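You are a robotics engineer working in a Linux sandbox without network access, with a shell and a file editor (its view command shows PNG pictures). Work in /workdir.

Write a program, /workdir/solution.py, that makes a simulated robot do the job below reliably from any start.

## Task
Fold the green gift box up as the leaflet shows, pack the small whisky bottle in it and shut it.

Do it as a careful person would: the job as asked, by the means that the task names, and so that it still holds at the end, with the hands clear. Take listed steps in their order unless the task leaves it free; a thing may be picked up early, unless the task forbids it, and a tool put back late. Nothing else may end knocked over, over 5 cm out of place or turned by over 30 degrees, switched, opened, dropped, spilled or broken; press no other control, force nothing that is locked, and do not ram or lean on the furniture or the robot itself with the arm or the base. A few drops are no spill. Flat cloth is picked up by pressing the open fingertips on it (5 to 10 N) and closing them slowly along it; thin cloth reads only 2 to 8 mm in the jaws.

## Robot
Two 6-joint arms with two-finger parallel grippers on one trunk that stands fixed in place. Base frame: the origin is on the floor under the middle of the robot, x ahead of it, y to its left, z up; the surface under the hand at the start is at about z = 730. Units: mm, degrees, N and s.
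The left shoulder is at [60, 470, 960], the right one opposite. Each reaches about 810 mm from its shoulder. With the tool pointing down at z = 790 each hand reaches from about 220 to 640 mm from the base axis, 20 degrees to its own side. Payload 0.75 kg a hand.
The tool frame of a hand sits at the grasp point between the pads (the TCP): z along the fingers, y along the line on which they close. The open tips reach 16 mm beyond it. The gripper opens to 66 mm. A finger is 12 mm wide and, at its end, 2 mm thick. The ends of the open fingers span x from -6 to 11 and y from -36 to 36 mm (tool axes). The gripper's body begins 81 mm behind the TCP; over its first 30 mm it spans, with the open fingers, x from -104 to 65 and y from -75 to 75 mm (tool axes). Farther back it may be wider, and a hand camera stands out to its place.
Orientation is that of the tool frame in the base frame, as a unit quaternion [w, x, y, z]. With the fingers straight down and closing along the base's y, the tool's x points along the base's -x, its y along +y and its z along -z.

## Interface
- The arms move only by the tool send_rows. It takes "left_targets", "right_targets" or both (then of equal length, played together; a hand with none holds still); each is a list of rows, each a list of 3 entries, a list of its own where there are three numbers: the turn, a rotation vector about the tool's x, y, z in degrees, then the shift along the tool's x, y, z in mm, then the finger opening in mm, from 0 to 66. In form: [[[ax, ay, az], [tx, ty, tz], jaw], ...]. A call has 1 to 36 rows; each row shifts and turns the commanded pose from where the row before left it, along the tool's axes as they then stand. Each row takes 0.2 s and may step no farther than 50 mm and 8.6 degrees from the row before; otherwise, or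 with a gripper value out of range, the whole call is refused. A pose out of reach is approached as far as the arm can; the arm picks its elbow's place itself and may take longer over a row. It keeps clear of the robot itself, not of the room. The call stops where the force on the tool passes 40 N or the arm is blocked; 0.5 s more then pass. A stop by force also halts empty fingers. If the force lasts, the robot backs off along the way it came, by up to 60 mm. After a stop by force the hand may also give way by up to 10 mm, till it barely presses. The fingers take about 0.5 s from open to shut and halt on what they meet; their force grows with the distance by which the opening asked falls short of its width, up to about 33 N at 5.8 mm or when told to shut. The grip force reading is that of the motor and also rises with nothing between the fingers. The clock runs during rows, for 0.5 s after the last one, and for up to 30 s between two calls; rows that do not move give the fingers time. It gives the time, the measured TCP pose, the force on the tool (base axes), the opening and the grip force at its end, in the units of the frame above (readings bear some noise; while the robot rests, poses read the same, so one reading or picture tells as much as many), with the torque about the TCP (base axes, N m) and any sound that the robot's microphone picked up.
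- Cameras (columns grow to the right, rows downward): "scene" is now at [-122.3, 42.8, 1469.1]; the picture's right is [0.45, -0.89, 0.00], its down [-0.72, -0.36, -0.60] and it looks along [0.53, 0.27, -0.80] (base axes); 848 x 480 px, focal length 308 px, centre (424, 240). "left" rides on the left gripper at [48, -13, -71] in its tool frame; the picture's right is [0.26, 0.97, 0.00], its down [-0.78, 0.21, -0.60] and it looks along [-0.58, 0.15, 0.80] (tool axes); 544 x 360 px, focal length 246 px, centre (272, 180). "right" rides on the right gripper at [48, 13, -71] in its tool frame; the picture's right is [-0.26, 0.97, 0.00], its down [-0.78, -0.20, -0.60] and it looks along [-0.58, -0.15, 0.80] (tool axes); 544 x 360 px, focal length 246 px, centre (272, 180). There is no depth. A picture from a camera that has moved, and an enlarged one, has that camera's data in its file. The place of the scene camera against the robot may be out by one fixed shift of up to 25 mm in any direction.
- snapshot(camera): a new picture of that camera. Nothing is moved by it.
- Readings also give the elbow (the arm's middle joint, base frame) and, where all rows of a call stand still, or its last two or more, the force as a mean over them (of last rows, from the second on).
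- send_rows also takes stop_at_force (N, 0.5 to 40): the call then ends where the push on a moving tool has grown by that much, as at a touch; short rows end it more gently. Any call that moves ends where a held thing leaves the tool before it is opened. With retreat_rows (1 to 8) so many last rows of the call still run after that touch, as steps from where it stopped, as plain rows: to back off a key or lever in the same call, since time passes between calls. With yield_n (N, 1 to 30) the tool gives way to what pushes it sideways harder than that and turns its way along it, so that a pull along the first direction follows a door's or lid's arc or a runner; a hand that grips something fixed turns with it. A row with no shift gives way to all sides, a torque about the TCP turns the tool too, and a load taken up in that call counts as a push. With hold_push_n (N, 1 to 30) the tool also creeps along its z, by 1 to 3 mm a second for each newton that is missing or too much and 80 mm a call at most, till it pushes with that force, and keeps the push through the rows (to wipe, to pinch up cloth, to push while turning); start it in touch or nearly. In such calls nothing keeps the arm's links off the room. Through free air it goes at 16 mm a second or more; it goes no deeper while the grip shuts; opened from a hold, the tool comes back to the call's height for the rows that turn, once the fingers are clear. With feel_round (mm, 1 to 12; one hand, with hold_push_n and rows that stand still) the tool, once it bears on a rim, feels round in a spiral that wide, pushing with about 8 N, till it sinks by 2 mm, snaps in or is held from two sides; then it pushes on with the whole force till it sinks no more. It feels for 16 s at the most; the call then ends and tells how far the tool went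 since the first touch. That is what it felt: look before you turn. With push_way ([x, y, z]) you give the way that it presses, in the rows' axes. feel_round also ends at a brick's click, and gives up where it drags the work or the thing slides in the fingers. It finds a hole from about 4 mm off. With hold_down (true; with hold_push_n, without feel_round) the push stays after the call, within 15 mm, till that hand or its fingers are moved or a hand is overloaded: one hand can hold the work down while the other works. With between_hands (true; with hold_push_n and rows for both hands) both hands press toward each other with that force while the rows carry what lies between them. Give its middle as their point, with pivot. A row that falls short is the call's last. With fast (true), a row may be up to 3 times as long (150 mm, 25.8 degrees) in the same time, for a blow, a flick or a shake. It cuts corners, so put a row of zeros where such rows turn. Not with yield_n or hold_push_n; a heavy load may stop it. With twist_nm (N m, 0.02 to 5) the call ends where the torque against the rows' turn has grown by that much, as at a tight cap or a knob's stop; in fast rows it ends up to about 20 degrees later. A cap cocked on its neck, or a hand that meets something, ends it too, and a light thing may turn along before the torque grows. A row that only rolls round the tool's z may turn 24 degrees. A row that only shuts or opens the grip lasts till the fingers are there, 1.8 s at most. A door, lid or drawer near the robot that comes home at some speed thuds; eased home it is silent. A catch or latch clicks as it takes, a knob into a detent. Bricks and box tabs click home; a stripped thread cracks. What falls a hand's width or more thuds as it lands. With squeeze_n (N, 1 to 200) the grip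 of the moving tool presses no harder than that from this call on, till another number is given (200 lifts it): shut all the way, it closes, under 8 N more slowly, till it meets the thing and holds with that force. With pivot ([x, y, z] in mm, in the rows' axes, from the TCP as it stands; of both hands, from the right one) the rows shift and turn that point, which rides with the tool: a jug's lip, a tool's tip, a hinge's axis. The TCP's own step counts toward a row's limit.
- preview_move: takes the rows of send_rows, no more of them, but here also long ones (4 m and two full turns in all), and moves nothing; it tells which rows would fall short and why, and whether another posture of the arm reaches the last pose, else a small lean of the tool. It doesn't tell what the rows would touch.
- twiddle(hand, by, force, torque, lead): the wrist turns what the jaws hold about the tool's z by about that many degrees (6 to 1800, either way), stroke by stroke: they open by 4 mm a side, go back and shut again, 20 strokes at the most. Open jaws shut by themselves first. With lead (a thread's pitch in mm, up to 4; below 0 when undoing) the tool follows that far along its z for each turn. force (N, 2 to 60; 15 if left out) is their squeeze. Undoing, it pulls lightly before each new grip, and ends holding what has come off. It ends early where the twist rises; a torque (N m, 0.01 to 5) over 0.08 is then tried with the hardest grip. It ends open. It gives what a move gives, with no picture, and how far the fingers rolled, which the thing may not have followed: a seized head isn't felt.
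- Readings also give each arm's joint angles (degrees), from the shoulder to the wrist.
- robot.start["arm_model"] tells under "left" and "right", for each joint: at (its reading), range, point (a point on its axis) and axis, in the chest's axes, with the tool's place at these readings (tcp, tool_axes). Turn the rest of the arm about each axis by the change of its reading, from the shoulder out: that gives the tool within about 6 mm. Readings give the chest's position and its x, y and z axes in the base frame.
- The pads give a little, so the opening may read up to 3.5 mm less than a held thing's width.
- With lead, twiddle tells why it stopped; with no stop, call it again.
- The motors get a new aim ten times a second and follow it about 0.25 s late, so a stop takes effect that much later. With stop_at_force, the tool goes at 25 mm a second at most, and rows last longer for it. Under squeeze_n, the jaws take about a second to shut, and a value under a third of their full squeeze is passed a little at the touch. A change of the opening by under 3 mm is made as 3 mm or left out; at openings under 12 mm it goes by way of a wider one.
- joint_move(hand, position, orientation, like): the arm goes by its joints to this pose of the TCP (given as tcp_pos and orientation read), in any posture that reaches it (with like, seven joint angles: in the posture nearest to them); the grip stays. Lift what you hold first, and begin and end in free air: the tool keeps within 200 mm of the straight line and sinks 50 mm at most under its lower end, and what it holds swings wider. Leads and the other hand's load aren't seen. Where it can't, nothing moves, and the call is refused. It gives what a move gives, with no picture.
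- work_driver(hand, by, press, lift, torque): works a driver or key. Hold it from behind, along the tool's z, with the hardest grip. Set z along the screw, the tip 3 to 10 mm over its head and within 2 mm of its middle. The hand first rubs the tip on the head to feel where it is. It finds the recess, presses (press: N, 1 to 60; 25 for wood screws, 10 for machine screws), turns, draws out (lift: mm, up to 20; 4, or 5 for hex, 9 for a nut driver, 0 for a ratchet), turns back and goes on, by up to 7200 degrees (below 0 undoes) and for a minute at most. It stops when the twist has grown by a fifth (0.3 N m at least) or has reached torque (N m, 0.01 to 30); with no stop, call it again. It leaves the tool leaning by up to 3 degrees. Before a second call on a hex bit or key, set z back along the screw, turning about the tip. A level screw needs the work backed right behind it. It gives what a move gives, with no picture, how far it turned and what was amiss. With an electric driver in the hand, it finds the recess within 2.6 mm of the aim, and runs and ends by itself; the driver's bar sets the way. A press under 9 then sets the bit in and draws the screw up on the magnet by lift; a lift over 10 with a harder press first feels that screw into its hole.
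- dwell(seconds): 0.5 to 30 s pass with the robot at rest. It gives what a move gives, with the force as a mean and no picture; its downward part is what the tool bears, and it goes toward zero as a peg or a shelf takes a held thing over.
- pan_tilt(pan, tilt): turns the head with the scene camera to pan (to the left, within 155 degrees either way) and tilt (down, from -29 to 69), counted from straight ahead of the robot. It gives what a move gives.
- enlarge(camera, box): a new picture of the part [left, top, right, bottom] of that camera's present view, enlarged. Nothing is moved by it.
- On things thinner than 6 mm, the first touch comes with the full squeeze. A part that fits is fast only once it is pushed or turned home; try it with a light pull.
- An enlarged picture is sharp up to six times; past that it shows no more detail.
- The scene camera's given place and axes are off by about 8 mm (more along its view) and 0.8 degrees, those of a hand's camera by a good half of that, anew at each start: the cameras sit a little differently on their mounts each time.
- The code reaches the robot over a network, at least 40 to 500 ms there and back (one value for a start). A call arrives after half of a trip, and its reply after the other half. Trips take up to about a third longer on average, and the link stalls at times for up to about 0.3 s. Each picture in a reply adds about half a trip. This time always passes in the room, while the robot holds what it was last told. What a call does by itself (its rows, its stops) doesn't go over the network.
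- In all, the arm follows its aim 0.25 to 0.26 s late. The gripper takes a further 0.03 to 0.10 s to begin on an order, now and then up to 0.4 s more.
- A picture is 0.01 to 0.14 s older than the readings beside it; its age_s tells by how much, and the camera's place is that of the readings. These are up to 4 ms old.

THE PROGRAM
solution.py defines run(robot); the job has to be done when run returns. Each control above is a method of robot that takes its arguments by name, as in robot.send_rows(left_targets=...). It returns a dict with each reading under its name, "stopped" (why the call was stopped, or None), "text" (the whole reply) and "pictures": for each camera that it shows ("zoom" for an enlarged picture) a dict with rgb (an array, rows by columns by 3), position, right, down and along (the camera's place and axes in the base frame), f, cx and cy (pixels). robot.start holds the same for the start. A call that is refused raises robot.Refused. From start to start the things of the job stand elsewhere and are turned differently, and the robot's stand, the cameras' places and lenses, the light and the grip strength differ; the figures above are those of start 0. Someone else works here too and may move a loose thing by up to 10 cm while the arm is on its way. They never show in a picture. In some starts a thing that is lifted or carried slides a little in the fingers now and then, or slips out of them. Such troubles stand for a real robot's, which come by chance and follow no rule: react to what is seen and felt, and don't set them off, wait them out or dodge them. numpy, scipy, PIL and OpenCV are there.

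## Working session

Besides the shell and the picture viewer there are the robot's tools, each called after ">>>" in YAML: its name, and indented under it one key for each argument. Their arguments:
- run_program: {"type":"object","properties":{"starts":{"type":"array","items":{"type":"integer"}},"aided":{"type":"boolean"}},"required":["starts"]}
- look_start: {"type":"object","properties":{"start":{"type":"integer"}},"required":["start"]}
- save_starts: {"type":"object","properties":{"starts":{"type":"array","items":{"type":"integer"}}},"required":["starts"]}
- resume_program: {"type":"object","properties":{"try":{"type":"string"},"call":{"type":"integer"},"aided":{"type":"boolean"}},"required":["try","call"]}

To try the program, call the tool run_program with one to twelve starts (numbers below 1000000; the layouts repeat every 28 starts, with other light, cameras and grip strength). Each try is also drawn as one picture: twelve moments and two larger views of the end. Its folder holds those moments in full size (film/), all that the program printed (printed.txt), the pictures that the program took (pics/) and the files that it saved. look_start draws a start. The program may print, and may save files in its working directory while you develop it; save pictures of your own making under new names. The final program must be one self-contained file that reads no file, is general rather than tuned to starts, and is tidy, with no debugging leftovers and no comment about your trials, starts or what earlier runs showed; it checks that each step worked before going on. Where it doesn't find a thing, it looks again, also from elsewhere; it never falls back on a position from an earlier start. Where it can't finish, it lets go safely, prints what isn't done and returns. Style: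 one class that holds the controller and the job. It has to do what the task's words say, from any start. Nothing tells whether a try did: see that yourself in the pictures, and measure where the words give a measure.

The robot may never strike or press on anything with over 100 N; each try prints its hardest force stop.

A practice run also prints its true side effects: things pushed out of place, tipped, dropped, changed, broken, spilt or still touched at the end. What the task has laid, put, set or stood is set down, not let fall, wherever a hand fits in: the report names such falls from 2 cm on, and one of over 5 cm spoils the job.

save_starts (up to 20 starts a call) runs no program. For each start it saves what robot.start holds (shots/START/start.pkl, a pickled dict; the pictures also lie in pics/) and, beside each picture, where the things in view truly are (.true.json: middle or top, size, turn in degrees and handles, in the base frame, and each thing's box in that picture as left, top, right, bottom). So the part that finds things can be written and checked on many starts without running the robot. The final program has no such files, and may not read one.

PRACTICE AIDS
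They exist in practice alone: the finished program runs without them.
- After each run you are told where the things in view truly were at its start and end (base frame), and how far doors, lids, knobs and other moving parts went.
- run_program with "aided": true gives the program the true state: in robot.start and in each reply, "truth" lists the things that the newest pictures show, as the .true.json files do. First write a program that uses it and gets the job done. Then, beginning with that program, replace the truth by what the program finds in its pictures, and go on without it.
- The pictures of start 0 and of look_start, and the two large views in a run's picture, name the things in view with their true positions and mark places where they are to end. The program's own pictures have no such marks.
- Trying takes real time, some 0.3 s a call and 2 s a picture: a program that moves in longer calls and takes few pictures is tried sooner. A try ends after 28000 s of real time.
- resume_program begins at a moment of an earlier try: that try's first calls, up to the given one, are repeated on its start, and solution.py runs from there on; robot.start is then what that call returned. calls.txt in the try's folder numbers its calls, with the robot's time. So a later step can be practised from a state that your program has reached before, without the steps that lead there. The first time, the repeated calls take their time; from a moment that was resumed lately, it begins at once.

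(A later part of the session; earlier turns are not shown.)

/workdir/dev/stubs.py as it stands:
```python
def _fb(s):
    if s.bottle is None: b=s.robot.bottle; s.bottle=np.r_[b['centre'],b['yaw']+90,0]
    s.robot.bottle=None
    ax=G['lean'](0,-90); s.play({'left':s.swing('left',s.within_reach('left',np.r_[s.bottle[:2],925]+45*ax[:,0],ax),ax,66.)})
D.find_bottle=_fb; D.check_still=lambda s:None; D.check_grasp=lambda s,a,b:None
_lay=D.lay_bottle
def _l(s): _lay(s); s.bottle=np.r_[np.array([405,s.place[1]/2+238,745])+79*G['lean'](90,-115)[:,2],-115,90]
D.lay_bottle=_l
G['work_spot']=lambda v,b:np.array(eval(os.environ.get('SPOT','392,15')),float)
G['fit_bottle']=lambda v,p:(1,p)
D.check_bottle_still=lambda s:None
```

```bash
cd /workdir && cat src/20_looks.py src/30_hands.py src/35_bottle.py
```

```text
    # ---------------------------------------------------------------- cameras

    def camera(self, source, told, errors):
        """True place and axes of a camera, from what it tells (for a hand: the joint angles) and from its errors."""
        if source == "scene":
            return told[0] + errors[:3], turn(errors[3:]) @ told[1]
        tip, tool = self.chain(source, told + errors[:6])[:2]
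        place, axes = self.arm[source].lens
        return tip + tool @ (place + errors[6:9]) + errors[12:], tool @ turn(errors[9:12]) @ axes

    def corrected(self, source, picture):
        view = view_of(picture)
        view.source, view.told = source, (view.position, view.axes)
        if source != "scene":
            place, axes = self.arm[source].lens
            tool = view.axes @ axes.T
            view.told = self.solve(source, view.position - tool @ place, tool, self.joints(source))[0]
        view.position, view.axes = self.camera(source, view.told, self.errors[source])
        return view

    def sighting(self, view):
        """Pose of the flat blank as one picture has it, with its weight, or None."""
        state = search(view, self.state(), self.box[2] + np.arange(-9, 10, 3))
        state, covariance, agreeing = fit([view], state, np.r_[30, 30, 10, 30, 6, 6, np.zeros(len(CREASES))], (20, 14, 9, 5, 3, 3))
        if agreeing < 90:
            return None
        rot, shift = (part[0] for part in placed(state))
        order = np.ix_(*[[0, 1, 3, 4, 5, 2]] * 2)
        return SimpleNamespace(
            source=view.source, told=view.told, rot=view.axes.T @ rot, shift=(shift - view.position) @ view.axes, agreeing=agreeing,
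            weight=np.linalg.inv(np.linalg.cholesky(covariance[order] + np.diag([.3, .3, .3, .08, .08, .08]) ** 2)))

    def adjust(self):
        """Finds the errors of arms and cameras that make all sightings agree; each batch saw the blank in one place."""
        spread = np.concatenate([*ERROR_SPREAD.values()])

        def split(values):
            return dict(zip(ERROR_SPREAD, np.split(values[:len(spread)], [15, 30]))), values[len(spread):].reshape(-1, 3)

        def misfit(values):
            errors, poses = split(values)
            parts = [values[:len(spread)] / spread]
            for (_, batch), (x, y, yaw) in zip(self.sightings, poses):
                for seen in batch:
                    position, axes = self.camera(seen.source, seen.told, errors[seen.source])
                    tilt = np.degrees(cv2.Rodrigues(axes @ seen.rot @ turn([0, 0, -yaw]))[0].ravel())
                    parts.append(seen.weight @ np.r_[position + axes @ seen.shift - [x, y, TABLE], tilt])
            return np.concatenate(parts)

        begin = np.concatenate([*self.errors.values()] + [pose for pose, _ in self.sightings])
        result = least_squares(misfit, least_squares(misfit, begin, max_nfev=5).x, loss="cauchy", f_scale=3., max_nfev=12)
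        self.errors, poses = split(result.x)
        self.box = poses[-1]
        for hand, arm in self.arm.items():
            arm.offset, arm.shift = self.errors[hand][:6], self.errors[hand][12:]
            arm.goal = self.pose(hand)
        return result

    def state(self):
        return np.r_[self.box, 0, 0, 0, [self.crease[name] for name in CREASES]]

    def look(self, source, middle=None, width=232):
        """New picture of a camera; that of the scene camera is enlarged round a point, if one is given."""
        if middle is None:
            return self.corrected(source, self.call("snapshot", camera=source)["pictures"][source])
        size = np.array([width, width * 480 // 848])
        corner = np.clip(project(self.overview, middle) - size / 2, 0, [848, 480] - size).astype(int)
        box = [*corner.tolist(), *(corner + size).tolist()]
        return self.corrected(source, self.call("enlarge", camera=source, box=box)["pictures"]["zoom"])

    def look_at_box(self):
        corners = np.concatenate(faces(placed(self.state())))
        return self.look("scene", (corners.min(axis=0) + corners.max(axis=0)) / 2)

    def locate(self, ranges=None, hands=()):
        """Finds where the box stands, and the angles of the creases that `ranges` names; gives how far it has moved."""
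        ranges, before = ranges or {}, self.box
        spread = np.r_[12, 12, 6, 0, 0, 0, [8. if name in ranges else 1. for name in CREASES]]
        for attempt in range(3):
            if attempt == 2 or before is None:
                self.overview = self.look("scene")
                self.box = np.array([400., 0., 0.]) if self.box is None else self.box
                self.box = search(self.overview, self.state(), range(-180, 180, 6))[:3]
            views = [self.look_at_box()] + [self.look(hand) for hand in (HANDS if attempt else hands)]
            near = fit(views, self.state(), spread)[0]
            anywhere = fit(views, search(views[0], self.state(), self.box[2] + np.arange(-30, 31, 5)), spread)[0]
            fits = [fit(views, scan(views, guess, ranges), np.r_[spread[:6], np.sqrt(spread[6:])], (8, 5, 3, 3))
                    for guess in [near] + [anywhere] * bool(np.abs(anywhere - near)[:3].max() > 2)]
            scores = [sum(likeness(view, state) for view in views) for state, _, _ in fits]
            state, covariance, agreeing = fits[-1] if scores[-1] > scores[0] + 400 else fits[0]
            moved = np.linalg.norm(state[:2] - self.box[:2])
            self.box, self.seen = state[:3], views[0]
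            if agreeing > 90 and np.diag(covariance)[:3].max() < 1.5 and moved < 40:
                self.crease.update({name: state[6 + CREASES.index(name)] for name in ranges})
                return 0. if before is None else np.linalg.norm((self.box - before)[:2]) + 2 * abs(wrap(self.box[2] - before[2]))
        self.box = before
        raise Failed("the box is not to be seen")

    def check_still(self):
        """Fails if the box no longer stands where it was last found."""
        view = self.look_at_box()
        found = search(view, self.state(), self.box[2] + np.arange(-40, 41, 8))
        if likeness(view, found) > likeness(view, self.state()) + 2000:
            raise Failed("the box has been moved")

    def find_bottle(self):
        """Finds the bottle and makes sure of it from above, with the left hand's camera and the scene camera together."""
        axes = lean(0, -90)
        for source in "scene", "scene", "left", "right":
            guess = search_bottle([self.look(source)])
            for _ in range(3):
                if guess is None:
                    break
                above = self.within_reach("left", np.r_[guess[:2], TABLE + 195] + 45 * axes[:, 0], axes)
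                self.play({"left": self.swing("left", above, axes, 66.)})
                self.bottle = search_bottle([self.look("scene", guess[:3], 170), self.look("left")])
                if self.bottle is not None and np.linalg.norm((self.bottle - guess)[:2]) < 25:
                    return
                guess = self.bottle
            self.stand_aside(*HANDS)
        raise Failed("the bottle is not to be seen")

    def stand_aside(self, *hands):
        self.play({hand: self.swing(hand, np.array([330., -390. * SIDE[hand], TABLE + 290]), lean(5, 30 * SIDE[hand]), 66.)
                   for hand in hands})

    def calibrate(self, height):
        """Has every camera look at the flat blank, the hands from several sides, and works out the errors of the readings."""
        for _ in range(3):
            batch = [self.sighting(self.seen)]
            for hand, side in SIDE.items():
                for tilt, heading, roll in ((38, 120, 180), (40, 120, 90), (30, 0, 135), (38, 30, -90), (20, 0, 45)):
                    axes = lean(tilt, heading * side, roll * side)
                    sight = axes @ turn([0, -20, 0]) @ UP
                    tip = self.at(0, 42, 0) - axes @ self.arm[hand].lens[0]
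                    tip += sight * (TABLE + height - tip[2]) / sight[2]
                    position = self.within_reach(hand, tip, axes)
                    if position is not None:
                        self.play({hand: self.swing(hand, position, axes, 66.)})
                        batch.append(self.sighting(self.look(hand)))
                self.stand_aside(hand)
            batch = [seen for seen in batch if seen]
            if self.locate() < 6 and all(sum(seen.source == hand for seen in batch) > 2 for hand in HANDS):
                self.sightings.append((self.box, batch))
                self.adjust()
                self.overview = self.look("scene")
                return
        raise Failed("the hands' cameras do not see the blank lie still")

    # ---------------------------------------------------------------- ways of using a hand

    @staticmethod
    def lower_pad(point, axes, jaw):
        """Where a hand stands when the end of its lower finger's pad is at the point."""
        return point + axes[:, 1] * np.sign(axes[2, 1]) * jaw / 2

    def approach(self, hand, position, axes, jaw, *more, watch=False):
        """Swings a free hand to a pose, goes on through more points and settles on the last.

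        With `watch`, it first makes sure from that pose that the box is still there."""
        path = self.swing(hand, position, axes, jaw)
        if watch:
            self.play({hand: path})
            self.check_still()
            path = []
        for k, point in enumerate(more):
            path += self.line(path[-1] if path else hand, point, speed=20., ease=k == len(more) - 1)
        self.play({hand: path})
        self.settle(hand)

    def withdraw(self, hand, *shifts):
        """Takes a hand off the work by these steps along the box's axes, to where its camera sees the box between the fingers."""
        if self.arm[hand].push[2] < -4:
            self.go(hand, push=-2 * UP)
        position, axes = self.pose(hand)
        self.arm[hand].goal = position, axes
        steps = position + np.cumsum([self.way(*shift) for shift in shifts], axis=0)
        self.play({hand: self.route(hand, *[dict(position=step, speed=20. if k else 8.) for k, step in enumerate(steps)])},
                  free=False)
        path = self.swing(hand, np.array([370., -250. * SIDE[hand], TABLE + 210]), lean(18, 92 * SIDE[hand]))
        self.play({hand: path + self.line(path[-1], jaw=66.)})

    def backward(self, hand, length):
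        """Step back along a hand's fingers, in the box's axes."""
        return -length * self.pose(hand)[1][:, 2] @ turn([0, 0, self.box[2]])

    def let_go(self):
        """Frees both hands from whatever they touch and takes them away: back along their fingers, or else straight up."""
        for back, hand in product((40, 0), HANDS[::-1]):
            self.arm[hand].goal = self.pose(hand)
            if self.pose(hand)[0][2] < TABLE + 190:
                with suppress(Failed, self.robot.Refused):
                    opened = self.line(hand, jaw=min(self.now[hand + "_grip_width"] + 20, 66.))[-1]
                    self.play({hand: self.line(hand) + [opened] * 3}, free=False, squeeze_n=200)
                    self.withdraw(hand, self.backward(hand, back) + 10 * UP, self.backward(hand, back / 2) + 50 * UP)

    def hold(self, hand, x, y, axes, jaw=60., force=18., height=CARD, watch=False):
        """Presses the box on the table with both fingertips."""
        over = self.at(x, y, height + 13)
        self.approach(hand, over - 90 * axes[:, 2] + 40 * UP, axes, jaw, over, watch=watch)
        self.press(hand, self.at(x, y, height + 1.5 + 6 * abs(axes[2, 0])), force)

    def press(self, hand, point, force):
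        """Sets a hand down on a point and has it bear straight down with this force."""
        self.go(hand, point, push=-8 * UP, speed=4.)
        self.go(hand, push=np.clip(self.arm[hand].push - self.effort(hand), -8, 8) - force * UP)

    def check_held(self):
        """Finds the box again once a hand holds it."""
        if self.locate() > 16:
            raise Failed("the box has moved under the hand")

    def check_followed(self, hand, trouble):
        """Fails if a hand or its fingers have been kept from where they were sent."""
        if np.linalg.norm(self.miss(hand)) > 9 or self.now[hand + "_grip_width"] > self.arm[hand].jaw + 5:
            raise Failed(trouble)

    def bear(self, hand, way, within=2.):
        """Pushes harder or less hard along a direction until a loaded hand stands on its goal."""
        for _ in range(8):
            short = -self.miss(hand) @ way
            if abs(short) < within or self.arm[hand].push @ way > 23:
                return
            self.go(hand, push=self.arm[hand].push + np.clip(.7 * short / (way @ self.compliance(hand) @ way), -3, 3) * way)

    def set_jaw(self, hand, jaw):
        self.play({hand: self.line(hand, jaw=jaw) * 4}, free=False)

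    def pinch(self, hand, grip, axes, *waypoints, watch=False):
        """Comes in by these offsets from the grip, along the box's axes, and shuts the fingers on the card."""
        first, *more = (grip + self.way(*offset) for offset in waypoints)
        self.approach(hand, first, axes, 32., *more, grip, watch=watch)
        self.set_jaw(hand, 0.)

    def release(self, hand, *shifts):
        self.set_jaw(hand, 26.)
        self.withdraw(hand, *shifts)

    def pinch_front(self, hand):
        """Takes the upright front wall between the fingers: low while it is loose, else clear of wings and bottle."""
        side, (x, y) = SIDE[hand], (44, -84) if len(self.latched) == 2 else (15, -64)
        grip = self.spot("front", side * x, y, -CARD / 2, self.crease)
        self.pinch(hand, grip, self.aimed(41, 90 + 90 * side), (72 * side, 0, 103), (0, 0, 40), watch=True)
        return grip

    def drag(self, grips, shift, spin=0.):
        """Slides the blank under the fingertips of one hand, or turns it too under those of both."""
        for hand, grip in grips.items():
            self.hold(hand, *self.local(grip)[:2], DRAG[hand], jaw=12., force=10.)
        self.check_still()
        middle, paths = self.at(0, 42, 0), {}
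        parts = np.linspace(0, 1, int(max(np.linalg.norm(shift) / 10, abs(spin) / 5)) + 4)
        for hand in grips:
            position, axes = self.arm[hand].goal
            points = np.array([middle + f * shift + turn([0, 0, f * spin]) @ (position - middle) for f in parts])
            paths[hand] = [(point, axes, 12., 4 * way - 9 * UP) for point, way in zip(points, unit(np.gradient(points, axis=0)))]
            paths[hand] += [paths[hand][-1], (points[-1], axes, 12., -9 * UP)]
        self.play(paths)
        self.box = np.r_[(middle + shift + turn([0, 0, spin]) @ (self.at(0, 0, 0) - middle))[:2], self.box[2] + spin]
        for hand in grips:
            self.withdraw(hand, (0, 0, 40))

    def place_blank(self):
        """One stroke toward the work place: the blank is slid to where both hands reach it, and turned about its middle."""
        def fits(hand, point):
            ends = point, middle + shift + turn([0, 0, spin]) @ (point - middle)
            return (cv2.pointPolygonTest(OUTLINE, self.local(point)[:2].tolist(), True) > 16
                    and all(self.roomy(hand, end, DRAG[hand]) for end in ends))

        middle, spin = self.at(0, 42, 0), wrap(-90 - self.box[2])
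        shift = np.r_[self.place[0] + 42, max(self.place[1], -55) if abs(spin) > 12 else self.place[1], TABLE] - middle
        spin /= max(np.ceil(abs(spin) / 72), 1)
        spoke = np.outer(range(20, 140, 5), turn([0, 0, -spin / 2])[:, 1])          # the outermost grips slip least
        grips = {hand: point for hand, side in SIDE.items() for point in middle - side * spoke if fits(hand, point)}
        if np.linalg.norm(shift) < 45 and abs(spin) > 3 and len(grips) == 2:
            self.drag(grips, shift, spin)
        else:
            hand, grip = HANDS[int(middle[1] < 0)], middle + [np.clip(330 - middle[0], 0, 80), 0, 0]
            parts = [f for f in np.linspace(1, .1, 10) if self.roomy(hand, grip + f * shift, DRAG[hand])]
            self.drag({hand: grip}, max(parts, default=1) * shift)

    def slide_box(self):
        """Slides the box by its upright front wall to the work place, and sets it square to the robot."""
        hand = min(HANDS, key=lambda hand: (hand not in self.latched and self.crease[f"{hand} outer"] > 25,
                                            SIDE[hand] * (self.box[1] - EASY_PLACE[1])))      # not past a raised side flap
        self.pinch_front(hand)
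        self.locate()
        grip, axes = self.local(self.arm[hand].goal[0]), turn([0, 0, -90 - self.box[2]]) @ self.arm[hand].goal[1]
        self.box = np.r_[self.place, -90]
        self.play({hand: self.route(hand, dict(position=self.arm[hand].goal[0] + 6 * UP, speed=3.),
                                    dict(position=self.at(*grip) + 6 * UP, axes=axes, speed=8., spin=3.),
                                    dict(position=self.at(*grip), speed=3.))}, free=False)
        self.release(hand, (SIDE[hand] * 10, 0, 40), (SIDE[hand] * 30, 0, 40))

    def square_up(self, within=14.):
        """Brings the box to the work place, unless it stands there."""
        step = self.place_blank if self.crease["front"] < 60 else self.slide_box
        self.ensure("placing the box", lambda _: step(), self.locate, tries=9, done=lambda: (
            np.linalg.norm(self.box[:2] - self.place) < within and abs(wrap(self.box[2] + 90)) < 2 + within / 3.5))

    # ---------------------------------------------------------------- bottle

    def grasp(self, low, high):
        """Shuts the left hand on the bottle."""
        self.set_jaw("left", 0.)
        self.check_grasp(low, high)

    def check_grasp(self, low, high):
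        if not low < self.now["left_grip_width"] < high:
            raise Failed("the bottle is not in the hand")

    def lay_bottle(self):
        """Moves the standing bottle into the open by its cap, takes it anew and lowers it over its bottom edge."""
        hand, heading = "left", -115.
        cap, axes = self.bottle[:3] + 49 * UP, lean(0, wrap(self.bottle[3] - heading, 180.) + heading)
        self.approach(hand, cap + 65 * UP, axes, 66., cap)
        self.grasp(18, 28)
        foot, ahead = np.array([405, self.place[1] / 2 + 238, TABLE]), lean(90, heading)[:, 2]
        self.play({hand: self.route(hand, dict(position=cap + 7 * UP, speed=3.),
                                    dict(position=foot + 122 * UP, axes=lean(0, heading), speed=15.),
                                    dict(position=foot + 115 * UP, speed=3.))}, carrying=True)
        self.check_grasp(18, 28)
        self.set_jaw(hand, 50.)

        def lowered(angle, jaw):
            axes = lean(50 - angle, heading)
            cap = foot + 13 * ahead + turn(cross(UP, ahead) * angle) @ (123 * UP - 13 * ahead)
            return cap + 6 * axes[:, 2], axes, jaw, np.zeros(3)

        self.go(hand, *lowered(0, 50.)[:3])
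        self.settle(hand, within=1.5)
        self.grasp(18, 28)
        self.play({hand: [lowered(angle, 0.) for angle in np.r_[0:88:4, 88, 90, 90]]}, free=False, carrying=True)
        self.set_jaw(hand, 44.)
        self.go(hand, self.arm[hand].goal[0] + 30 * ahead + 90 * UP, free=False, speed=12.)

    def check_bottle_still(self):
        match, pose = fit_bottle([self.look("scene", self.bottle[:3], 170)], self.bottle)
        if match < BOTTLE_SEEN / 3 or np.linalg.norm((pose - self.bottle)[:2]) > 15:
            raise Failed("the bottle has been moved")

    def move_bottle(self, goal, heading, *waypoints, least_tilt=0):
        """Takes the lying bottle across its width and carries it, low, to `goal`. The hand leans if it cannot reach upright."""
        hand, facing = "left", wrap(self.bottle[3] + 90, 180.) - 90
        middle = self.bottle[:3] - 14 * lean(90, self.bottle[3])[:, 2]
        leans = [turn([0, min(34 - tilt, 0), 0]) @ lean(tilt, facing) for tilt in range(least_tilt, 41, 5)]
        axes = next((axes for axes in leans if self.roomy(hand, middle + 80 * UP, axes)), leans[-1])
        grip, spin = middle + 10 * axes[:, 2], turn([0, 0, heading - facing])
        self.approach(hand, grip + 90 * UP, axes, 66., grip + 36 * UP)
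        self.check_bottle_still()
        self.go(hand, grip, speed=6., free=False)
        self.grasp(52, 61)
        legs = [dict(position=point + spin @ (grip - self.bottle[:3]), axes=spin @ axes, speed=15.)
                for point in (*waypoints, goal)]
        self.play({hand: self.route(hand, dict(position=grip + 12 * UP, speed=4.), *legs)}, carrying=True)
        self.check_grasp(52, 61)
        self.bottle = np.r_[goal, self.bottle[3] + heading - facing, 90]

    def set_down(self, middle):
        """Lowers the bottle in the hand till its middle is at this point, and lets go."""
        hand = "left"
        end = self.arm[hand].goal[0] + middle - self.bottle[:3]
        self.play({hand: self.route(hand, dict(position=[*end[:2], self.arm[hand].goal[0][2]], speed=4.),
                                    dict(position=end + 7 * UP, speed=7.), dict(position=end - UP, speed=3.))}, free=False)
        self.set_jaw(hand, 66.)
        self.bottle[:3] = middle
        self.go(hand, end + 60 * UP, speed=10., free=False)

    def lay_by(self):
        """Lays the bottle beside the work place, unless it lies there."""
        def step(_):
            if not self.bottle[4]:
                self.lay_bottle()
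            else:
                self.move_bottle(self.siding + 12 * UP, -90, least_tilt=20 if self.latched else 0)      # clear of the lid
                self.set_down(self.siding)

        self.ensure("laying the bottle by", step, self.find_bottle,
                    lambda: self.bottle[4] and np.linalg.norm(self.bottle[:3] - self.siding) < 20, tries=7)

    def pack_bottle(self):
        self.square_up()
        self.find_bottle()
        self.lay_by()
        self.move_bottle(self.at(0, -2, 71), self.box[2], self.at(-170, 10, 30), self.at(-160, -2, 71))
        try:
            self.check_held()
        except Failed:
            self.set_down(self.siding)
            raise
        match, pose = fit_bottle([self.look_at_box()], self.bottle)
        if match > BOTTLE_SEEN:
            self.bottle[:3] += self.way(np.clip((pose - self.bottle)[:3] @ self.way(1, 0, 0), -20, 20), 0, 0)
        self.set_down(self.at(0, -2, 15 + CARD))
        self.withdraw("left", (-30, -10, 50))
```

```bash
cd /workdir && cat dev/e43.py && cat build.sh && cat ov
```

```text
def run(robot):
    import os
    j=Dev.load(robot,os.environ['ST']); j.box=np.array(eval(os.environ['BOX']),float); j.crease['tuck']=float(os.environ.get('TUCK',50)); j.shut_lid()
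#!/bin/bash
# ./build.sh dev/exp.py  -> solution.py with dev helpers;  ./build.sh final -> clean program
cd /workdir
if [ "$1" = final ]; then cat src/*.py > solution.py; else cat $(ls src/*.py | grep -v 99_) dev/devbase.py "$@" > solution.py; fi
python3 -m py_compile solution.py
#!/bin/bash
# overview of a run: ./ov 060
for d in /workdir/runs/$1_start*; do echo "--- ${d##*/}: $(grep -E "==|END|^[a-z].*: |!! stopped|thud" $d/log.txt | sed -E 's/ == / /; s/placing the box/pl/; s/laying the bottle by/lay/; s/ front ear and (left|right) back ear/ ears/; s/the (left|right) side wall/\1 side/; s/packing the bottle/pack/; s/\{.*//' | cut -c1-150 | paste -sd';')"; done
```

```bash
cd /workdir
cat dev/dry.py | head -120; cat dev/devbase.py
```

```text
# dry run of solution.py on a kinematic mock (vision stubbed); reports clearances.  usage: dry.py [-q] start... | runs/xxx/state_y.pkl
import sys,os,pickle,json,glob,numpy as np,builtins,types
from scipy.spatial.transform import Rotation as Rot
args=[a if a.isdigit() else os.path.abspath(a) for a in sys.argv[1:] if a[0]!='-']; QUIET='-q' in sys.argv; LIM=int(os.environ.get('LIM',15))
os.makedirs('/tmp/dry',exist_ok=True); src=open('/workdir/solution.py').read()
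os.chdir('/tmp/dry'); G={'__name__':'sol'}; exec(compile(src,'solution.py','exec'),G)
sys.path.insert(0,'/workdir/dev'); from hand import *
import hand as HM
GAP=float(os.environ.get('GAP',15))
class Mock:
    class Refused(Exception): pass
    def __init__(s,arg):
        s.start=pickle.load(open(f'/workdir/shots/{arg if arg.isdigit() else int(arg.split("_start")[1].split("/")[0])%28}/start.pkl','rb')); s.bottle=None
        if arg.isdigit():
            T=json.load(open(glob.glob(f'/workdir/shots/{arg}/pics/*scene.true.json')[0]))['things']; s.box=np.array([*T[0]['centre'][:2],T[0]['yaw']])
            s.bottle=[t for t in T if 'whisky' in t['name']][0]
        else:
            st=pickle.load(open(arg,'rb')); s.start.update(st['now'])
        s.r=dict(s.start); s.n=0; s.t=0; s.worst={}
        s.k=G['GiftBoxJob'].__new__(G['GiftBoxJob']); G['GiftBoxJob'].__init__(s.k,s)
        if not arg.isdigit():
            for h in s.k.arm: s.k.arm[h].sent=st['arm'][h].sent
        s.cmd={h:[a.sent[0]-16*a.sent[1][:,2],a.sent[1]] for h,a in s.k.arm.items()}; s.q={h:a.q for h,a in s.k.arm.items()}; s.jaw={h:s.r[h+'_grip_width'] for h in s.q}
    def rep(s,**k):
        s.n+=1; return {**s.r,'stopped':None,'text':'heard: click' if 'squeeze_n' in k.pop('a',{}) else '','pictures':{},**k}
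    def send_rows(s,**a):
        nr=max(len(v) for k,v in a.items() if k.endswith('targets')); assert nr<=36; w={}; job=G.get('JOB')
        pl=G['fold'](job.crease); P=[]
        if job.box is not None:
            for n in G['PANELS']:
                o=np.array(G['PANELS'][n][2],float); o=np.concatenate([np.linspace(u,v,8) for u,v in zip(o,np.roll(o,1,0))]); o=np.concatenate([o.mean(0)+(o-o.mean(0))*f for f in (1,.8,.6,.4,.2)])
                P.append(np.c_[o,0*o[:,0]]@pl[n][0].T+pl[n][1])
            tree=cKDTree(np.concatenate(P)@G['turn']([0,0,job.box[2]]).T+job.at(0,0,0))
        for i in range(nr):
            B={}
            for h in s.q:
                p,R=s.cmd[h]
                if h+'_targets' in a:
                    r=a[h+'_targets'][i]; assert np.linalg.norm(r[0])<=8.6 and np.linalg.norm(r[1])<=50 and 0<=r[2]<=66
                    p=p+R@r[1]; R=R@Rot.from_rotvec(np.radians(r[0])).as_matrix(); s.cmd[h]=[p,R]; s.jaw[h]=r[2]
                    s.q[h],m=s.k.solve(h,p+16*R[:,2],R,s.q[h]); w['reach '+h]=min(w.get('reach '+h,99),5-m if m>1 else 99)
                    x=Rot.from_matrix(R).as_quat(); q=s.q[h]
                    s.r.update({h+'_tcp_pos':p.tolist(),h+'_orientation':[x[3],*x[:3]],h+'_grip_width':r[2],h+'_joint angles':[*q[:2],0,*q[2:]]})
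                tip,R,pts,_=s.k.chain(h,s.q[h]+job.arm[h].offset); tip=tip+job.arm[h].shift; tip[2]=max(tip[2],730)
                B[h]=(tip,R,s.jaw[h],pts)
            for h,(tip,R,jaw,_) in B.items():
                if len(P): w['box '+h]=min(w.get('box '+h,99),tree.query(BODY[h]@R.T+tip,distance_upper_bound=40)[0].min()-4)
                if s.bottle:
                    c=(cloud(h,tip,R,jaw)-s.bottle['centre'])@G['turn']([0,0,s.bottle['yaw']])
                    w['bottle '+h]=min(w.get('bottle '+h,99),*[np.linalg.norm(np.maximum(np.abs(c-[0,0,z])-e,0),axis=1).min() for z,e in((-18,[29,14.5,48]),(48,[12,12,18]))])
                if job.bottle is not None and job.bottle[4] and not np.abs(job.bottle[:3]-job.siding).max()>1 and any(job.crease.values()) and job.crease['lid']>-20:
                    c=(cloud(h,tip,R,jaw)-job.bottle[:3])@G['turn']([0,0,job.bottle[3]])
                    w['parked']=min(w.get('parked',99),*[np.linalg.norm(np.maximum(np.abs(c-[z,0,0])-e,0),axis=1).min() for z,e in((-18,[48,29,14.5]),(48,[18,12,12]))])
                w['sing '+h]=min(w.get('sing '+h,99),abs(s.q[h][4]))
            HM.TEE=349-GAP; HM.POST=349+GAP
            for k,v in clearances(B).items(): w[k]=min(w.get(k,999),v)
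        s.t+=nr*.2+.6
        bad={k:round(float(v)) for k,v in w.items() if v<8}
        f=sys._getframe(); names=[]
        while f: names.append(f.f_code.co_name); f=f.f_back
        names=[n for n in names if n not in('send_rows','call','play','go','run','<module>','settle','<lambda>','stages','logged','in_place','square_up','ensure','bring','prepare','raise_walls','fold_all_ears','roll_sides','fold_lid_flaps','pack','shut')]
        if bad and not QUIET: builtins.print('call',s.n+1,names[::-1],bad)
        for k,v in w.items():
            if v<s.worst.get(k,(LIM,))[0]: s.worst[k]=(round(float(v)),names[-1] if names else '',s.n+1)
        return s.rep(a=a)
    def pan_tilt(s,**k): return s.rep()
    def snapshot(s,**k): return s.rep()
    def dwell(s,**k): return s.rep()
D=G['Dev']; G['FRICTION']*=0; G['SAG']*=0; D.learn=lambda s,h:None
def locate(s,*a,**k):
    if s.box is None: s.box=s.robot.box
    if a and a[0]=={'front':(0,80)}: s.crease['front']=40
    s.seen=s.overview=types.SimpleNamespace(source='scene'); s.robot.n+=1; return 0.
D.locate=locate; D.look=lambda s,source,*a,**k:(s.robot.rep(),types.SimpleNamespace(source=source))[1]; D.sighting=lambda s,v:v; D.adjust=lambda s:None; D.peek=lambda s,*a,**k:None
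if os.path.exists('/workdir/dev/stubs.py'): exec(open('/workdir/dev/stubs.py').read())
_row=G['GiftBoxJob'].row
def row(s,h,position,axes,jaw,push):
    G['JOB']=s; return _row(s,h,position,axes,jaw,push*0+1e-9*push)
G['GiftBoxJob'].row=row
for arg in args:
    m=Mock(arg); G['_LOG'].seek(0); G['_LOG'].truncate()
    try: G['run'](m); print(arg[-22:],open('log.txt').read().split('\nEND')[-1][:40].split('\n')[0] if '\nEND FAILED' in open('log.txt').read() else 'ok','calls',m.n,'time',round(m.t),m.worst)
    except G['Failed'] as e: print(arg,'FAILED',e,m.n,m.worst)


import pickle, builtins, time
np.set_printoptions(precision=1,suppress=True,linewidth=200)
_LOG=open('log.txt','w')
def print(*a,**k): builtins.print(*a,**k,file=_LOG,flush=True)
L,R='left','right'; _JL=[]
def _name(t): return t['name'][15:].replace(' wall top',' top').replace(' wall','').replace(' lid wing',' wing').replace(' flap','')
def _short(n): return n if ' ' not in n else ''.join(w[0] for w in n.split())
class Dev(GiftBoxJob):
    def new_arm(s,*a): A=super().new_arm(*a); A.v2=1; return A
    ncall=0; shift=np.zeros(3); _old={}
    def call(s,control,**a):
        r=super().call(control,**a); s.ncall+=1
        for l in r.get('text','').split('\n'):
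            if any(w in l for w in('sound','click','thud','short','heard','crack','slid','clear')): print('  !!',s.ncall,l[:160])
        if r.get('stopped'): print('  !! stopped',s.ncall,r['stopped'][:160])
        return r
    def angles(s): return {_name(t):t['now'] for t in s.now.get('truth',[]) if 'now' in t and 'gift' in t['name']}
    def thing(s,word):
        for t in s.now.get('truth',[]):
            if t['name'].endswith(word): return (*t['centre'],t['yaw'],t['tilt'])
    def brief(s,*keys):
        o=s.angles(); old=s._old; s._old={**old,**o}
        return ' '.join(f'{_short(k)}={v:.0f}' for k,v in sorted(o.items()) if k in keys or abs(v-old.get(k,0))>2)
    def truepose(s):
        a=s.angles(); pl=fold(a); A=[];B=[]
        for t in s.now.get('truth',[]):
            if 'now' in t and 'gift' in t['name']:
                n=_name(t); p=PANELS[n][0]; ok=True
                while p!='floor': ok&=p in a; p=PANELS[p][0]
                if ok: A.append((pl[n][0]@[*PANELS[n][1],.8]+pl[n][1])[:2]); B.append(t['pivot'][:2])
        if len(A)<3: return np.full(3,np.nan)
        A=np.array(A)@[1,1j];B=np.array(B)@[1,1j]
        y=np.angle(((B-B.mean())*(A-A.mean()).conj()).sum()); c=B.mean()-np.exp(1j*y)*A.mean()
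        return np.array([c.real,c.imag,np.degrees(y)])
    def locate(s,ranges=None,hands=()):
        n=s.ncall; m=super().locate(ranges,hands); a=s.angles(); e=s.box-s.truepose(); e[2]=wrap(e[2])
        print(f'#{s.ncall} box',s.box,'err',e,*[f'{_short(k)}:{s.crease[k]:.0f}/{a.get(k,np.nan):.0f}' for k in ranges or()],'|',s.brief(),f'({s.ncall-n} looks)' if s.ncall-n>1+len(hands) else ''); return m
    def find_bottle(s):
        n=s.ncall; super().find_bottle(); t=s.thing('bottle'); print(f'#{s.ncall} bottle',s.bottle,'true',t,f'({s.ncall-n} calls)' if s.ncall-n>4 else '')
    def check_bottle_still(s):
        v=[s.look('scene',s.bottle[:3],170),s.look('left')]
        for w in v:
            m,p=fit_bottle([w],s.bottle); print(f'#{s.ncall} still',w.source,(100*bottle_match([w],s.bottle)).round(),round(m,3),p-s.bottle)
        super().check_bottle_still()
    VERBOSE=()
    def play(s,paths,*a,**k):
        import sys; f=sys._getframe(); names=[]
        while f: names.append(f.f_code.co_name); f=f.f_back
        loud=[n for n in names if n in s.VERBOSE] and not {'approach','withdraw'}&set(names)
        q0={h:s.joints(h) for h in paths}
        super().play(paths,*a,**k)
        for h in paths:
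            A=s.arm[h]; q=s.joints(h); _JL.append(dict(n=s.ncall,h=h,q0=q0[h],q=q,goal=A.q.copy(),way=A.way.copy(),sent=s.solve(h,*A.sent,q)[0],push=A.push.copy(),free=k.get('free',a[0] if a else True),by=names[1:5],miss=s.miss(h),doubt=A.doubt,F=s.now.get(h+'_force')))
        if loud:
            for h in paths: s.show(h,' '.join(n for n in names[1:3] if n[0]!='<')+' '+s.brief())
    def ensure(s,what,step,look,done,tries=4):
        def logged(n):
            print(f'#{s.ncall} == {what} {n}'); s.save(f'{s.ncall}',False); step(n)
        super().ensure(what,logged,look,done,tries)
    def stages(s,first='prepare',last='shut'):
        S=['prepare','raise_walls','fold_all_ears','roll_sides','fold_lid_flaps','pack','shut']
        try:
            for n in S[S.index(first):S.index(last)+1]: getattr(s,n)()
            print('END OK',s.ncall,'t',s.now.get('time'),{_short(k):round(v) for k,v in s._old.items()})
        except (Failed,s.robot.Refused) as e: print('END FAILED',n,e); s.let_go()
        s.save('end',False)
    def adjust(s):
        r=super().adjust(); print('cal',s.box,[len(b) for _,b in s.sightings],'rms max',np.sqrt((r.fun[36:].reshape(-1,6)**2).mean(1)).max().round(1),*[e[:6].round(1).tolist() for e in list(s.errors.values())[:2]]); return r
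    def peek(s,tag="",P=None,w=190):
        s.look('scene',s.at(0,0,30) if P is None else P,w); print(f'#{s.ncall}',tag,s.brief())
    def show(s,h,tag=''):
        R=turn([0,0,s.box[2]])
        print(f'#{s.ncall}',tag,h[0],'at',s.local(s.pose(h)[0]),'miss',s.miss(h)@R,'E',s.effort(h)@R,'w',s.now[h+'_grip_width'])
    def save(s,name,tell=True):
        d={k:v for k,v in s.__dict__.items() if k not in('robot',)}; d['now']={k:v for k,v in s.now.items() if k!='pictures'}
        for k in('overview','seen'): d[k]=SimpleNamespace(**{a:b for a,b in vars(d[k]).items() if np.size(b[0] if isinstance(b,tuple) else b)<99})
        pickle.dump(_JL,open('joints.pkl','wb')); pickle.dump(d,open(f'state_{name}.pkl','wb')); tell and print('saved',name,'at call',s.ncall,'t',s.now.get('time'))
    @classmethod
    def load(cls,robot,path):
        s=cls.__new__(cls); s.__dict__.update(pickle.load(open(path,'rb'))); s.robot=robot; s.now.update(robot.start)
        s.__dict__.setdefault('siding',np.array([548.,200,745]))
        for h,A in s.arm.items():
            if not hasattr(A,'v2'): A.doubt=5.; A.sent=s.command(h,s.joints(h)); A.v2=1
        return s
def quiet(j):
    j.call('pan_tilt',pan=-120,tilt=-20); j.call('snapshot',camera='scene')
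```

```bash
cd /workdir && cat src/05_vision.py
```

```text
# -------------------------------------------------------------------- pictures

def view_of(picture):
    """A picture's camera, and its colours taken against the table top's, which cancels the light and the colour cast."""
    red, green, blue = cv2.split(cv2.GaussianBlur(picture["rgb"].astype(np.float32), (0, 0), .8) + 4)
    chroma = np.log([green / red, green / blue])
    woody = (np.abs(chroma.T - WOOD).T < .18).all(axis=0) & (red > 70) & (red < 250)
    wood, light = (np.median(chroma[:, woody], axis=1), np.median(red[woody])) if woody.sum() > 999 else (WOOD, 150.)
    excess = green * np.float32(np.exp(-wood[0])) - red
    greener, yellower = (chroma.T - np.float32(wood)).T
    bright = np.maximum(red, green) / np.float32(light)
    pale = np.clip((greener - yellower - .12) / .1, 0, 1) * (greener < .33) * (bright > .65)
    excess[red > 252] = greener[red > 252] = yellower[red > 252] = 0
    card = (greener > .3) & (yellower > -.2)
    warm = (greener < .15) & (yellower - greener > -.11) & (bright > .3) | (red > 220)
    return SimpleNamespace(
        position=np.array(picture["position"], float), axes=nearest_rotation(np.c_[picture["right"], picture["down"], picture["along"]]),
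        focus=picture["f"], centre=np.array([picture["cx"], picture["cy"]]) - .5,
        greener=greener, yellower=yellower, bright=bright, excess=excess, vote=card.astype(np.float32) - warm,
        amber=np.clip((yellower - .15) / .25, 0, 1), pale=pale, red=np.clip((-greener - .25) / .3, 0, 1),
        seams=cv2.GaussianBlur(cv2.morphologyEx(np.clip(greener, 0, .5), cv2.MORPH_BLACKHAT, np.ones((9, 9))), (0, 0), 1.5))


def project(view, points):
    ahead = (points - view.position) @ view.axes
    return ahead[..., :2] / np.maximum(ahead[..., 2:], 5) * view.focus + view.centre


def sample(image, pixels):
    return cv2.remap(image, np.atleast_2d(pixels).reshape(len(pixels), -1, 2).astype(np.float32), None,
                     cv2.INTER_LINEAR).reshape(pixels.shape[:-1])


def paint(shape, polygons):
    mask = np.zeros(shape, np.uint8)
    for polygon in polygons:
        cv2.fillPoly(mask, [np.round(np.clip(polygon, -9999, 9999) * 8).astype(np.int32)], 1, shift=3)
    return mask


def placed(state):
    """Turns and shifts of all panels for a state: x, y, yaw, rise, two tilts, and the angles of the CREASES."""
    rots, shifts = map(np.array, zip(*fold(dict(zip(CREASES, state[6:]))).values()))
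    whole = turn([state[4], state[5], 0]) @ turn([0, 0, state[2]])
    return whole @ rots, shifts @ whole.T + [state[0], state[1], TABLE + state[3]]


def carry(places, panels, points):
    return np.einsum("nij,nj->ni", places[0][panels], points) + places[1][panels]


def faces(places):
    """Corners of all panels in the base frame."""
    return [np.c_[outline, np.full(len(outline), CARD / 2)] @ rot.T + shift
            for (_, _, outline), rot, shift in zip(PANELS.values(), *places)]


def border():
    """Points round all panels of the flat blank, with their panels and outward normals, and which lie on cut edges."""
    rows = []
    for number, (name, (parent, _, outline)) in enumerate(PANELS.items()):
        joined = [np.float32(other[2]) for key, other in PANELS.items() if key == parent or other[0] == name]
        for a, b in zip(np.array(outline), np.roll(outline, -1, axis=0)):
            count, outward = int(np.linalg.norm(b - a) / 3), unit([b[1] - a[1], a[0] - b[0]])
            for point in np.linspace(a, b, count + 2)[1:-1] if count > 1 else []:
                cut = all(cv2.pointPolygonTest(other, tuple(point + outward / 2), False) < 0 for other in joined)
                rows.append((number, [*point, 0], [*outward, 0], cut))
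    return map(np.array, zip(*rows))


RIM_PANEL, RIM, RIM_OUT, RIM_CUT = border()
SHEETS = np.array([paint((512, 512), [np.array(outline) + 256]) for _, _, outline in PANELS.values()])


def hidden(view, places, points):
    """Which points have a panel between them and the camera."""
    eye, ends = (np.einsum("pji,pnj->pni", places[0], spots - places[1][:, None]) - CARD / 2 * UP
                 for spots in (view.position, points))
    part = ends[..., 2:] / (ends - eye + 1e-9)[..., 2:]
    x, y, _ = np.clip(ends + part * (eye - ends) + 256.5, 0, 511).astype(int).T
    return ((SHEETS[np.arange(len(SHEETS)), y, x] > 0) & (part[..., 0].T > .008) & (part[..., 0].T < 1)).any(axis=1)


def edge_marks(view, state, reach):
    """Points of the box's silhouette, and where green gives way to the table within `reach` pixels of each."""
    places = placed(state)
    inner_face = ((view.position - places[1]) * places[0][:, :, 2]).sum(axis=1) > 0
    points = RIM + np.outer(inner_face[RIM_PANEL] * CARD, UP)
    pixels, along, beyond = (project(view, carry(places, RIM_PANEL, points + step))
                             for step in (0, cross(RIM_OUT, UP), RIM_OUT))
    normals = unit((along - pixels)[:, ::-1] * [1, -1])
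    normals *= np.sign(((beyond - pixels) * normals).sum(axis=1, keepdims=True))
    mask = paint(view.vote.shape, [project(view, face) for face in faces(places)])
    outer = (sample(mask, pixels[:, None] + normals[:, None] * [[4], [7]]) == 0).all(axis=1)
    steps = np.arange(-reach - 7, reach + 8)
    lines = pixels[:, None] + normals[:, None] * steps[:, None]
    vote, excess = sample(view.vote, lines), sample(view.excess, lines)
    middle = np.arange(7, len(steps) - 7)
    half = (excess[:, middle - 2] + excess[:, middle + 3]) / 2
    falls = (excess[:, middle] > half) & (excess[:, middle + 1] <= half)
    falls &= (vote[:, middle - 2] + vote[:, middle - 4] > 1.4) & (vote[:, middle + 5] + vote[:, middle + 7] < -1.4)
    found = steps[middle] + (excess[:, middle] - half) / np.maximum(excess[:, middle] - excess[:, middle + 1], 1e-3)
    found = np.where(falls, found, 999.)
    found = found[np.arange(len(found)), np.abs(found).argmin(axis=1)]
    keep = outer & (found < 999)
    return RIM_PANEL[keep], points[keep], (pixels + normals * found[:, None])[keep], normals[keep]


def fit(views, state, spread, reaches=(16, 10, 6, 3, 3)):
    """Draws a state onto the box's silhouettes. Gives it with its covariance and the number of edge points that agree."""
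    free, prior, state = np.flatnonzero(spread), state, state.copy()
    for reach in reaches:
        marks = [edge_marks(view, state, reach) for view in views]

        def misfit(trial):
            places = placed(trial)
            return np.concatenate([((project(view, carry(places, panels, points)) - pixels) * normals).sum(axis=1)
                                   for view, (panels, points, pixels, normals) in zip(views, marks)])

        left = begin = misfit(state)
        slopes = np.array([misfit(state + .1 * step) - begin for step in np.eye(len(state))[free]]).T * 10
        for scale in np.geomspace(reach, reach / 4, 6):
            weighted = slopes.T / (1 + (left / scale) ** 2) ** 2 / EDGE_NOISE ** 2
            covariance = np.linalg.inv(weighted @ slopes + np.diag(spread[free] ** -2.))
            step = covariance @ ((prior - state)[free] / spread[free] ** 2 - weighted @ begin)
            left = begin + slopes @ step
        state[free] += step
    return state, covariance, int((np.abs(left) < 1.2).sum())


def search(view, state, yaws):
    """Finds the box anywhere on the table, turned by one of the yaws, by matching its shape to what is green."""
    ground = sample(view.vote, project(view, GROUND))
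    best = -np.inf, state
    for yaw in yaws:
        trial = np.r_[state[:2], yaw, state[3:]]
        shadows = [view.position + (face - view.position) * (TABLE - view.position[2]) / (face[:, 2:] - view.position[2])
                   for face in faces(placed(trial))]
        shape = paint((201, 201), [(shadow[:, 1::-1] - state[1::-1]) / GRID + 100 for shadow in shadows])
        match = cv2.filter2D(ground, -1, shape.astype(np.float32), borderType=cv2.BORDER_CONSTANT)
        trial[:2] = GROUND.reshape(-1, 3)[match.argmax(), :2]
        best = max(best, (match.max(), trial), key=lambda entry: entry[0])
    return best[1]


def likeness(view, state):
    """How well a state covers what is green, and has its brown cut edges on the seams that cross the green."""
    places = placed(state)
    cover = paint(view.vote[::2, ::2].shape, [project(view, face) / 2 for face in faces(places)])
    points = carry(places, RIM_PANEL, RIM + CARD / 2 * UP)
    outward = carry(places, RIM_PANEL, RIM + CARD / 2 * UP + RIM_OUT) - points
    shown = RIM_CUT & ((unit(view.position - points) * outward).sum(axis=1) > .1) & ~hidden(view, places, points)
    pixel = np.linalg.norm(view.position - places[1][0]) / view.focus
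    return view.vote[::2, ::2][cover > 0].sum() * (2 * pixel) ** 2 + 60 * sample(view.seams, project(view, points[shown])).sum()


def scan(views, state, ranges):
    """Tries crease after crease through its range of angles, lid and tuck flap also together, and keeps the likeliest."""
    for names in [("lid", "tuck")] * ("tuck" in ranges) + [(name,) for name in ranges] * 2:
        grid = list(product(*[np.arange(ranges[name][0], ranges[name][1] + 1, 4.5 * len(names) - 2) for name in names]))
        trials = np.tile(state, (len(grid), 1))
        trials[:, [6 + CREASES.index(name) for name in names]] = grid
        state = max(trials, key=lambda trial: sum(likeness(view, trial) for view in views))
    return state


def bottle_parts(pose):
    """Whisky and cap in the base frame for a pose: the middle, a heading, and a tilt that is 0 standing and 90 lying."""
    rot = turn([0, 0, pose[3]]) @ turn([0, pose[4], 0])
    return WHISKY @ rot.T + pose[:3], CAP @ rot.T + pose[:3]


def bottle_match(views, pose):
    """For body and cap: how much more of its colour lies within its outline than round it, from -1 to 1.

    The body is amber, or amber and pale where its label faces the camera."""
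    scales, weights = np.array([(.3, .6, .8, .92, 1.08, 1.2, 1.5), (.15, .15, .3, .4, -.45, -.3, -.25)])
    match = np.zeros(2)
    for view in views:
        rings = []
        for points in bottle_parts(pose):
            hull = cv2.convexHull(np.float32(project(view, points)))[:, 0] @ [1, 1j]
            run = np.cumsum(np.abs(hull - np.roll(hull, 1)))
            rim = np.interp(np.arange(80) / 80 * run[-1], run, hull, period=run[-1])
            grown = rim.mean() + np.outer(scales, rim - rim.mean())
            rings.append(np.dstack([grown.real, grown.imag]))
        amber, pale, red = (sample(image, ring).mean(axis=1) @ weights
                            for image, ring in ((view.amber, rings[0]), (view.pale, rings[0]), (view.red, rings[1])))
        match += amber + np.clip(pale, 0, 4 * max(amber, 0)), red
    return match / len(views)


def fit_bottle(views, pose):
    """Draws a pose onto the bottle, at its height and tilt. Gives how well whisky and cap then match, and the pose."""
    def moved(by):
        return pose + [by[0], by[1], 0, by[2], 0]

    best = minimize(lambda by: -bottle_match(views, moved(by)) @ [2, 1], np.zeros(3), method="Nelder-Mead",
                    options={"initial_simplex": np.r_[np.zeros((1, 3)), np.diag([5, 5, 10])], "xatol": .2, "fatol": 1e-3}).x
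    return bottle_match(views, moved(best)).clip(0).prod(), moved(best)


def search_bottle(views):
    """Tries the bottle, standing and lying, with its cap on every small red spot. Gives the best pose, or None."""
    poses = []
    for view in views:
        size = 8 * view.focus / np.linalg.norm(view.position - [430, 150, TABLE + 70])
        spots = cv2.GaussianBlur(view.red, (0, 0), size * .7) - cv2.GaussianBlur(view.red, (0, 0), size * 2)
        spots[spots < cv2.dilate(spots, np.ones((15, 15)))] = 0
        for row, column in sorted(np.argwhere(spots > .08), key=lambda spot: -spots[tuple(spot)])[:40]:
            ray = view.axes @ np.r_[([column, row] - view.centre) / view.focus, 1]
            for tilt, height, headings in (0, 123, range(0, 180, 20)), (90, 15, range(0, 360, 15)):
                cap = view.position + ray * (TABLE + height - view.position[2]) / ray[2]
                if 200 < cap[0] < 700 and abs(cap[1]) < 450:
                    poses += [np.r_[cap + 57 * lean(-tilt, heading)[:, 2], heading, tilt] for heading in headings]
    poses.sort(key=lambda pose: -bottle_match(views, pose).clip(0).prod())
    match, pose = max((fit_bottle(views, pose) for pose in poses[:6]), key=lambda entry: entry[0], default=(0, None))
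    return pose if match > BOTTLE_SEEN else None


def work_spot(view, bottle):
    """Place for the box at which the blank, the hands beside it and the bottle laid by are clear of all other things."""
    clear = (np.hypot(view.greener, view.yellower) < .2) | (view.vote > 0) & (view.greener < .8)
    clear = np.maximum(clear, cv2.dilate(paint(clear.shape, [cv2.convexHull(np.float32(project(view, part)))
                                                             for part in bottle_parts(bottle)]), np.ones((9, 9))))
    blocked = cv2.morphologyEx(1 - sample(np.float32(clear), project(view, GROUND)), cv2.MORPH_OPEN, np.ones((4, 4)))
    room = np.array([(-108, -140), (-40, -342), (100, -342), (240, -80), (240, 90), (205, 342), (-40, 342), (-108, 140)])
    cost = cv2.filter2D(blocked, -1, np.float32(paint((231, 231), [room[:, ::-1] / GRID + 115])), borderType=cv2.BORDER_REPLICATE)
    x, y = GROUND[..., 0], GROUND[..., 1]
    cost = np.where((x > 356) & (x < 406) & (y > -106) & (y < 85), cost + .02 * (x - EASY_PLACE[0]) ** 2 + .005 * (y - EASY_PLACE[1]) ** 2, np.inf)
    return GROUND.reshape(-1, 3)[cost.argmin(), :2]
```

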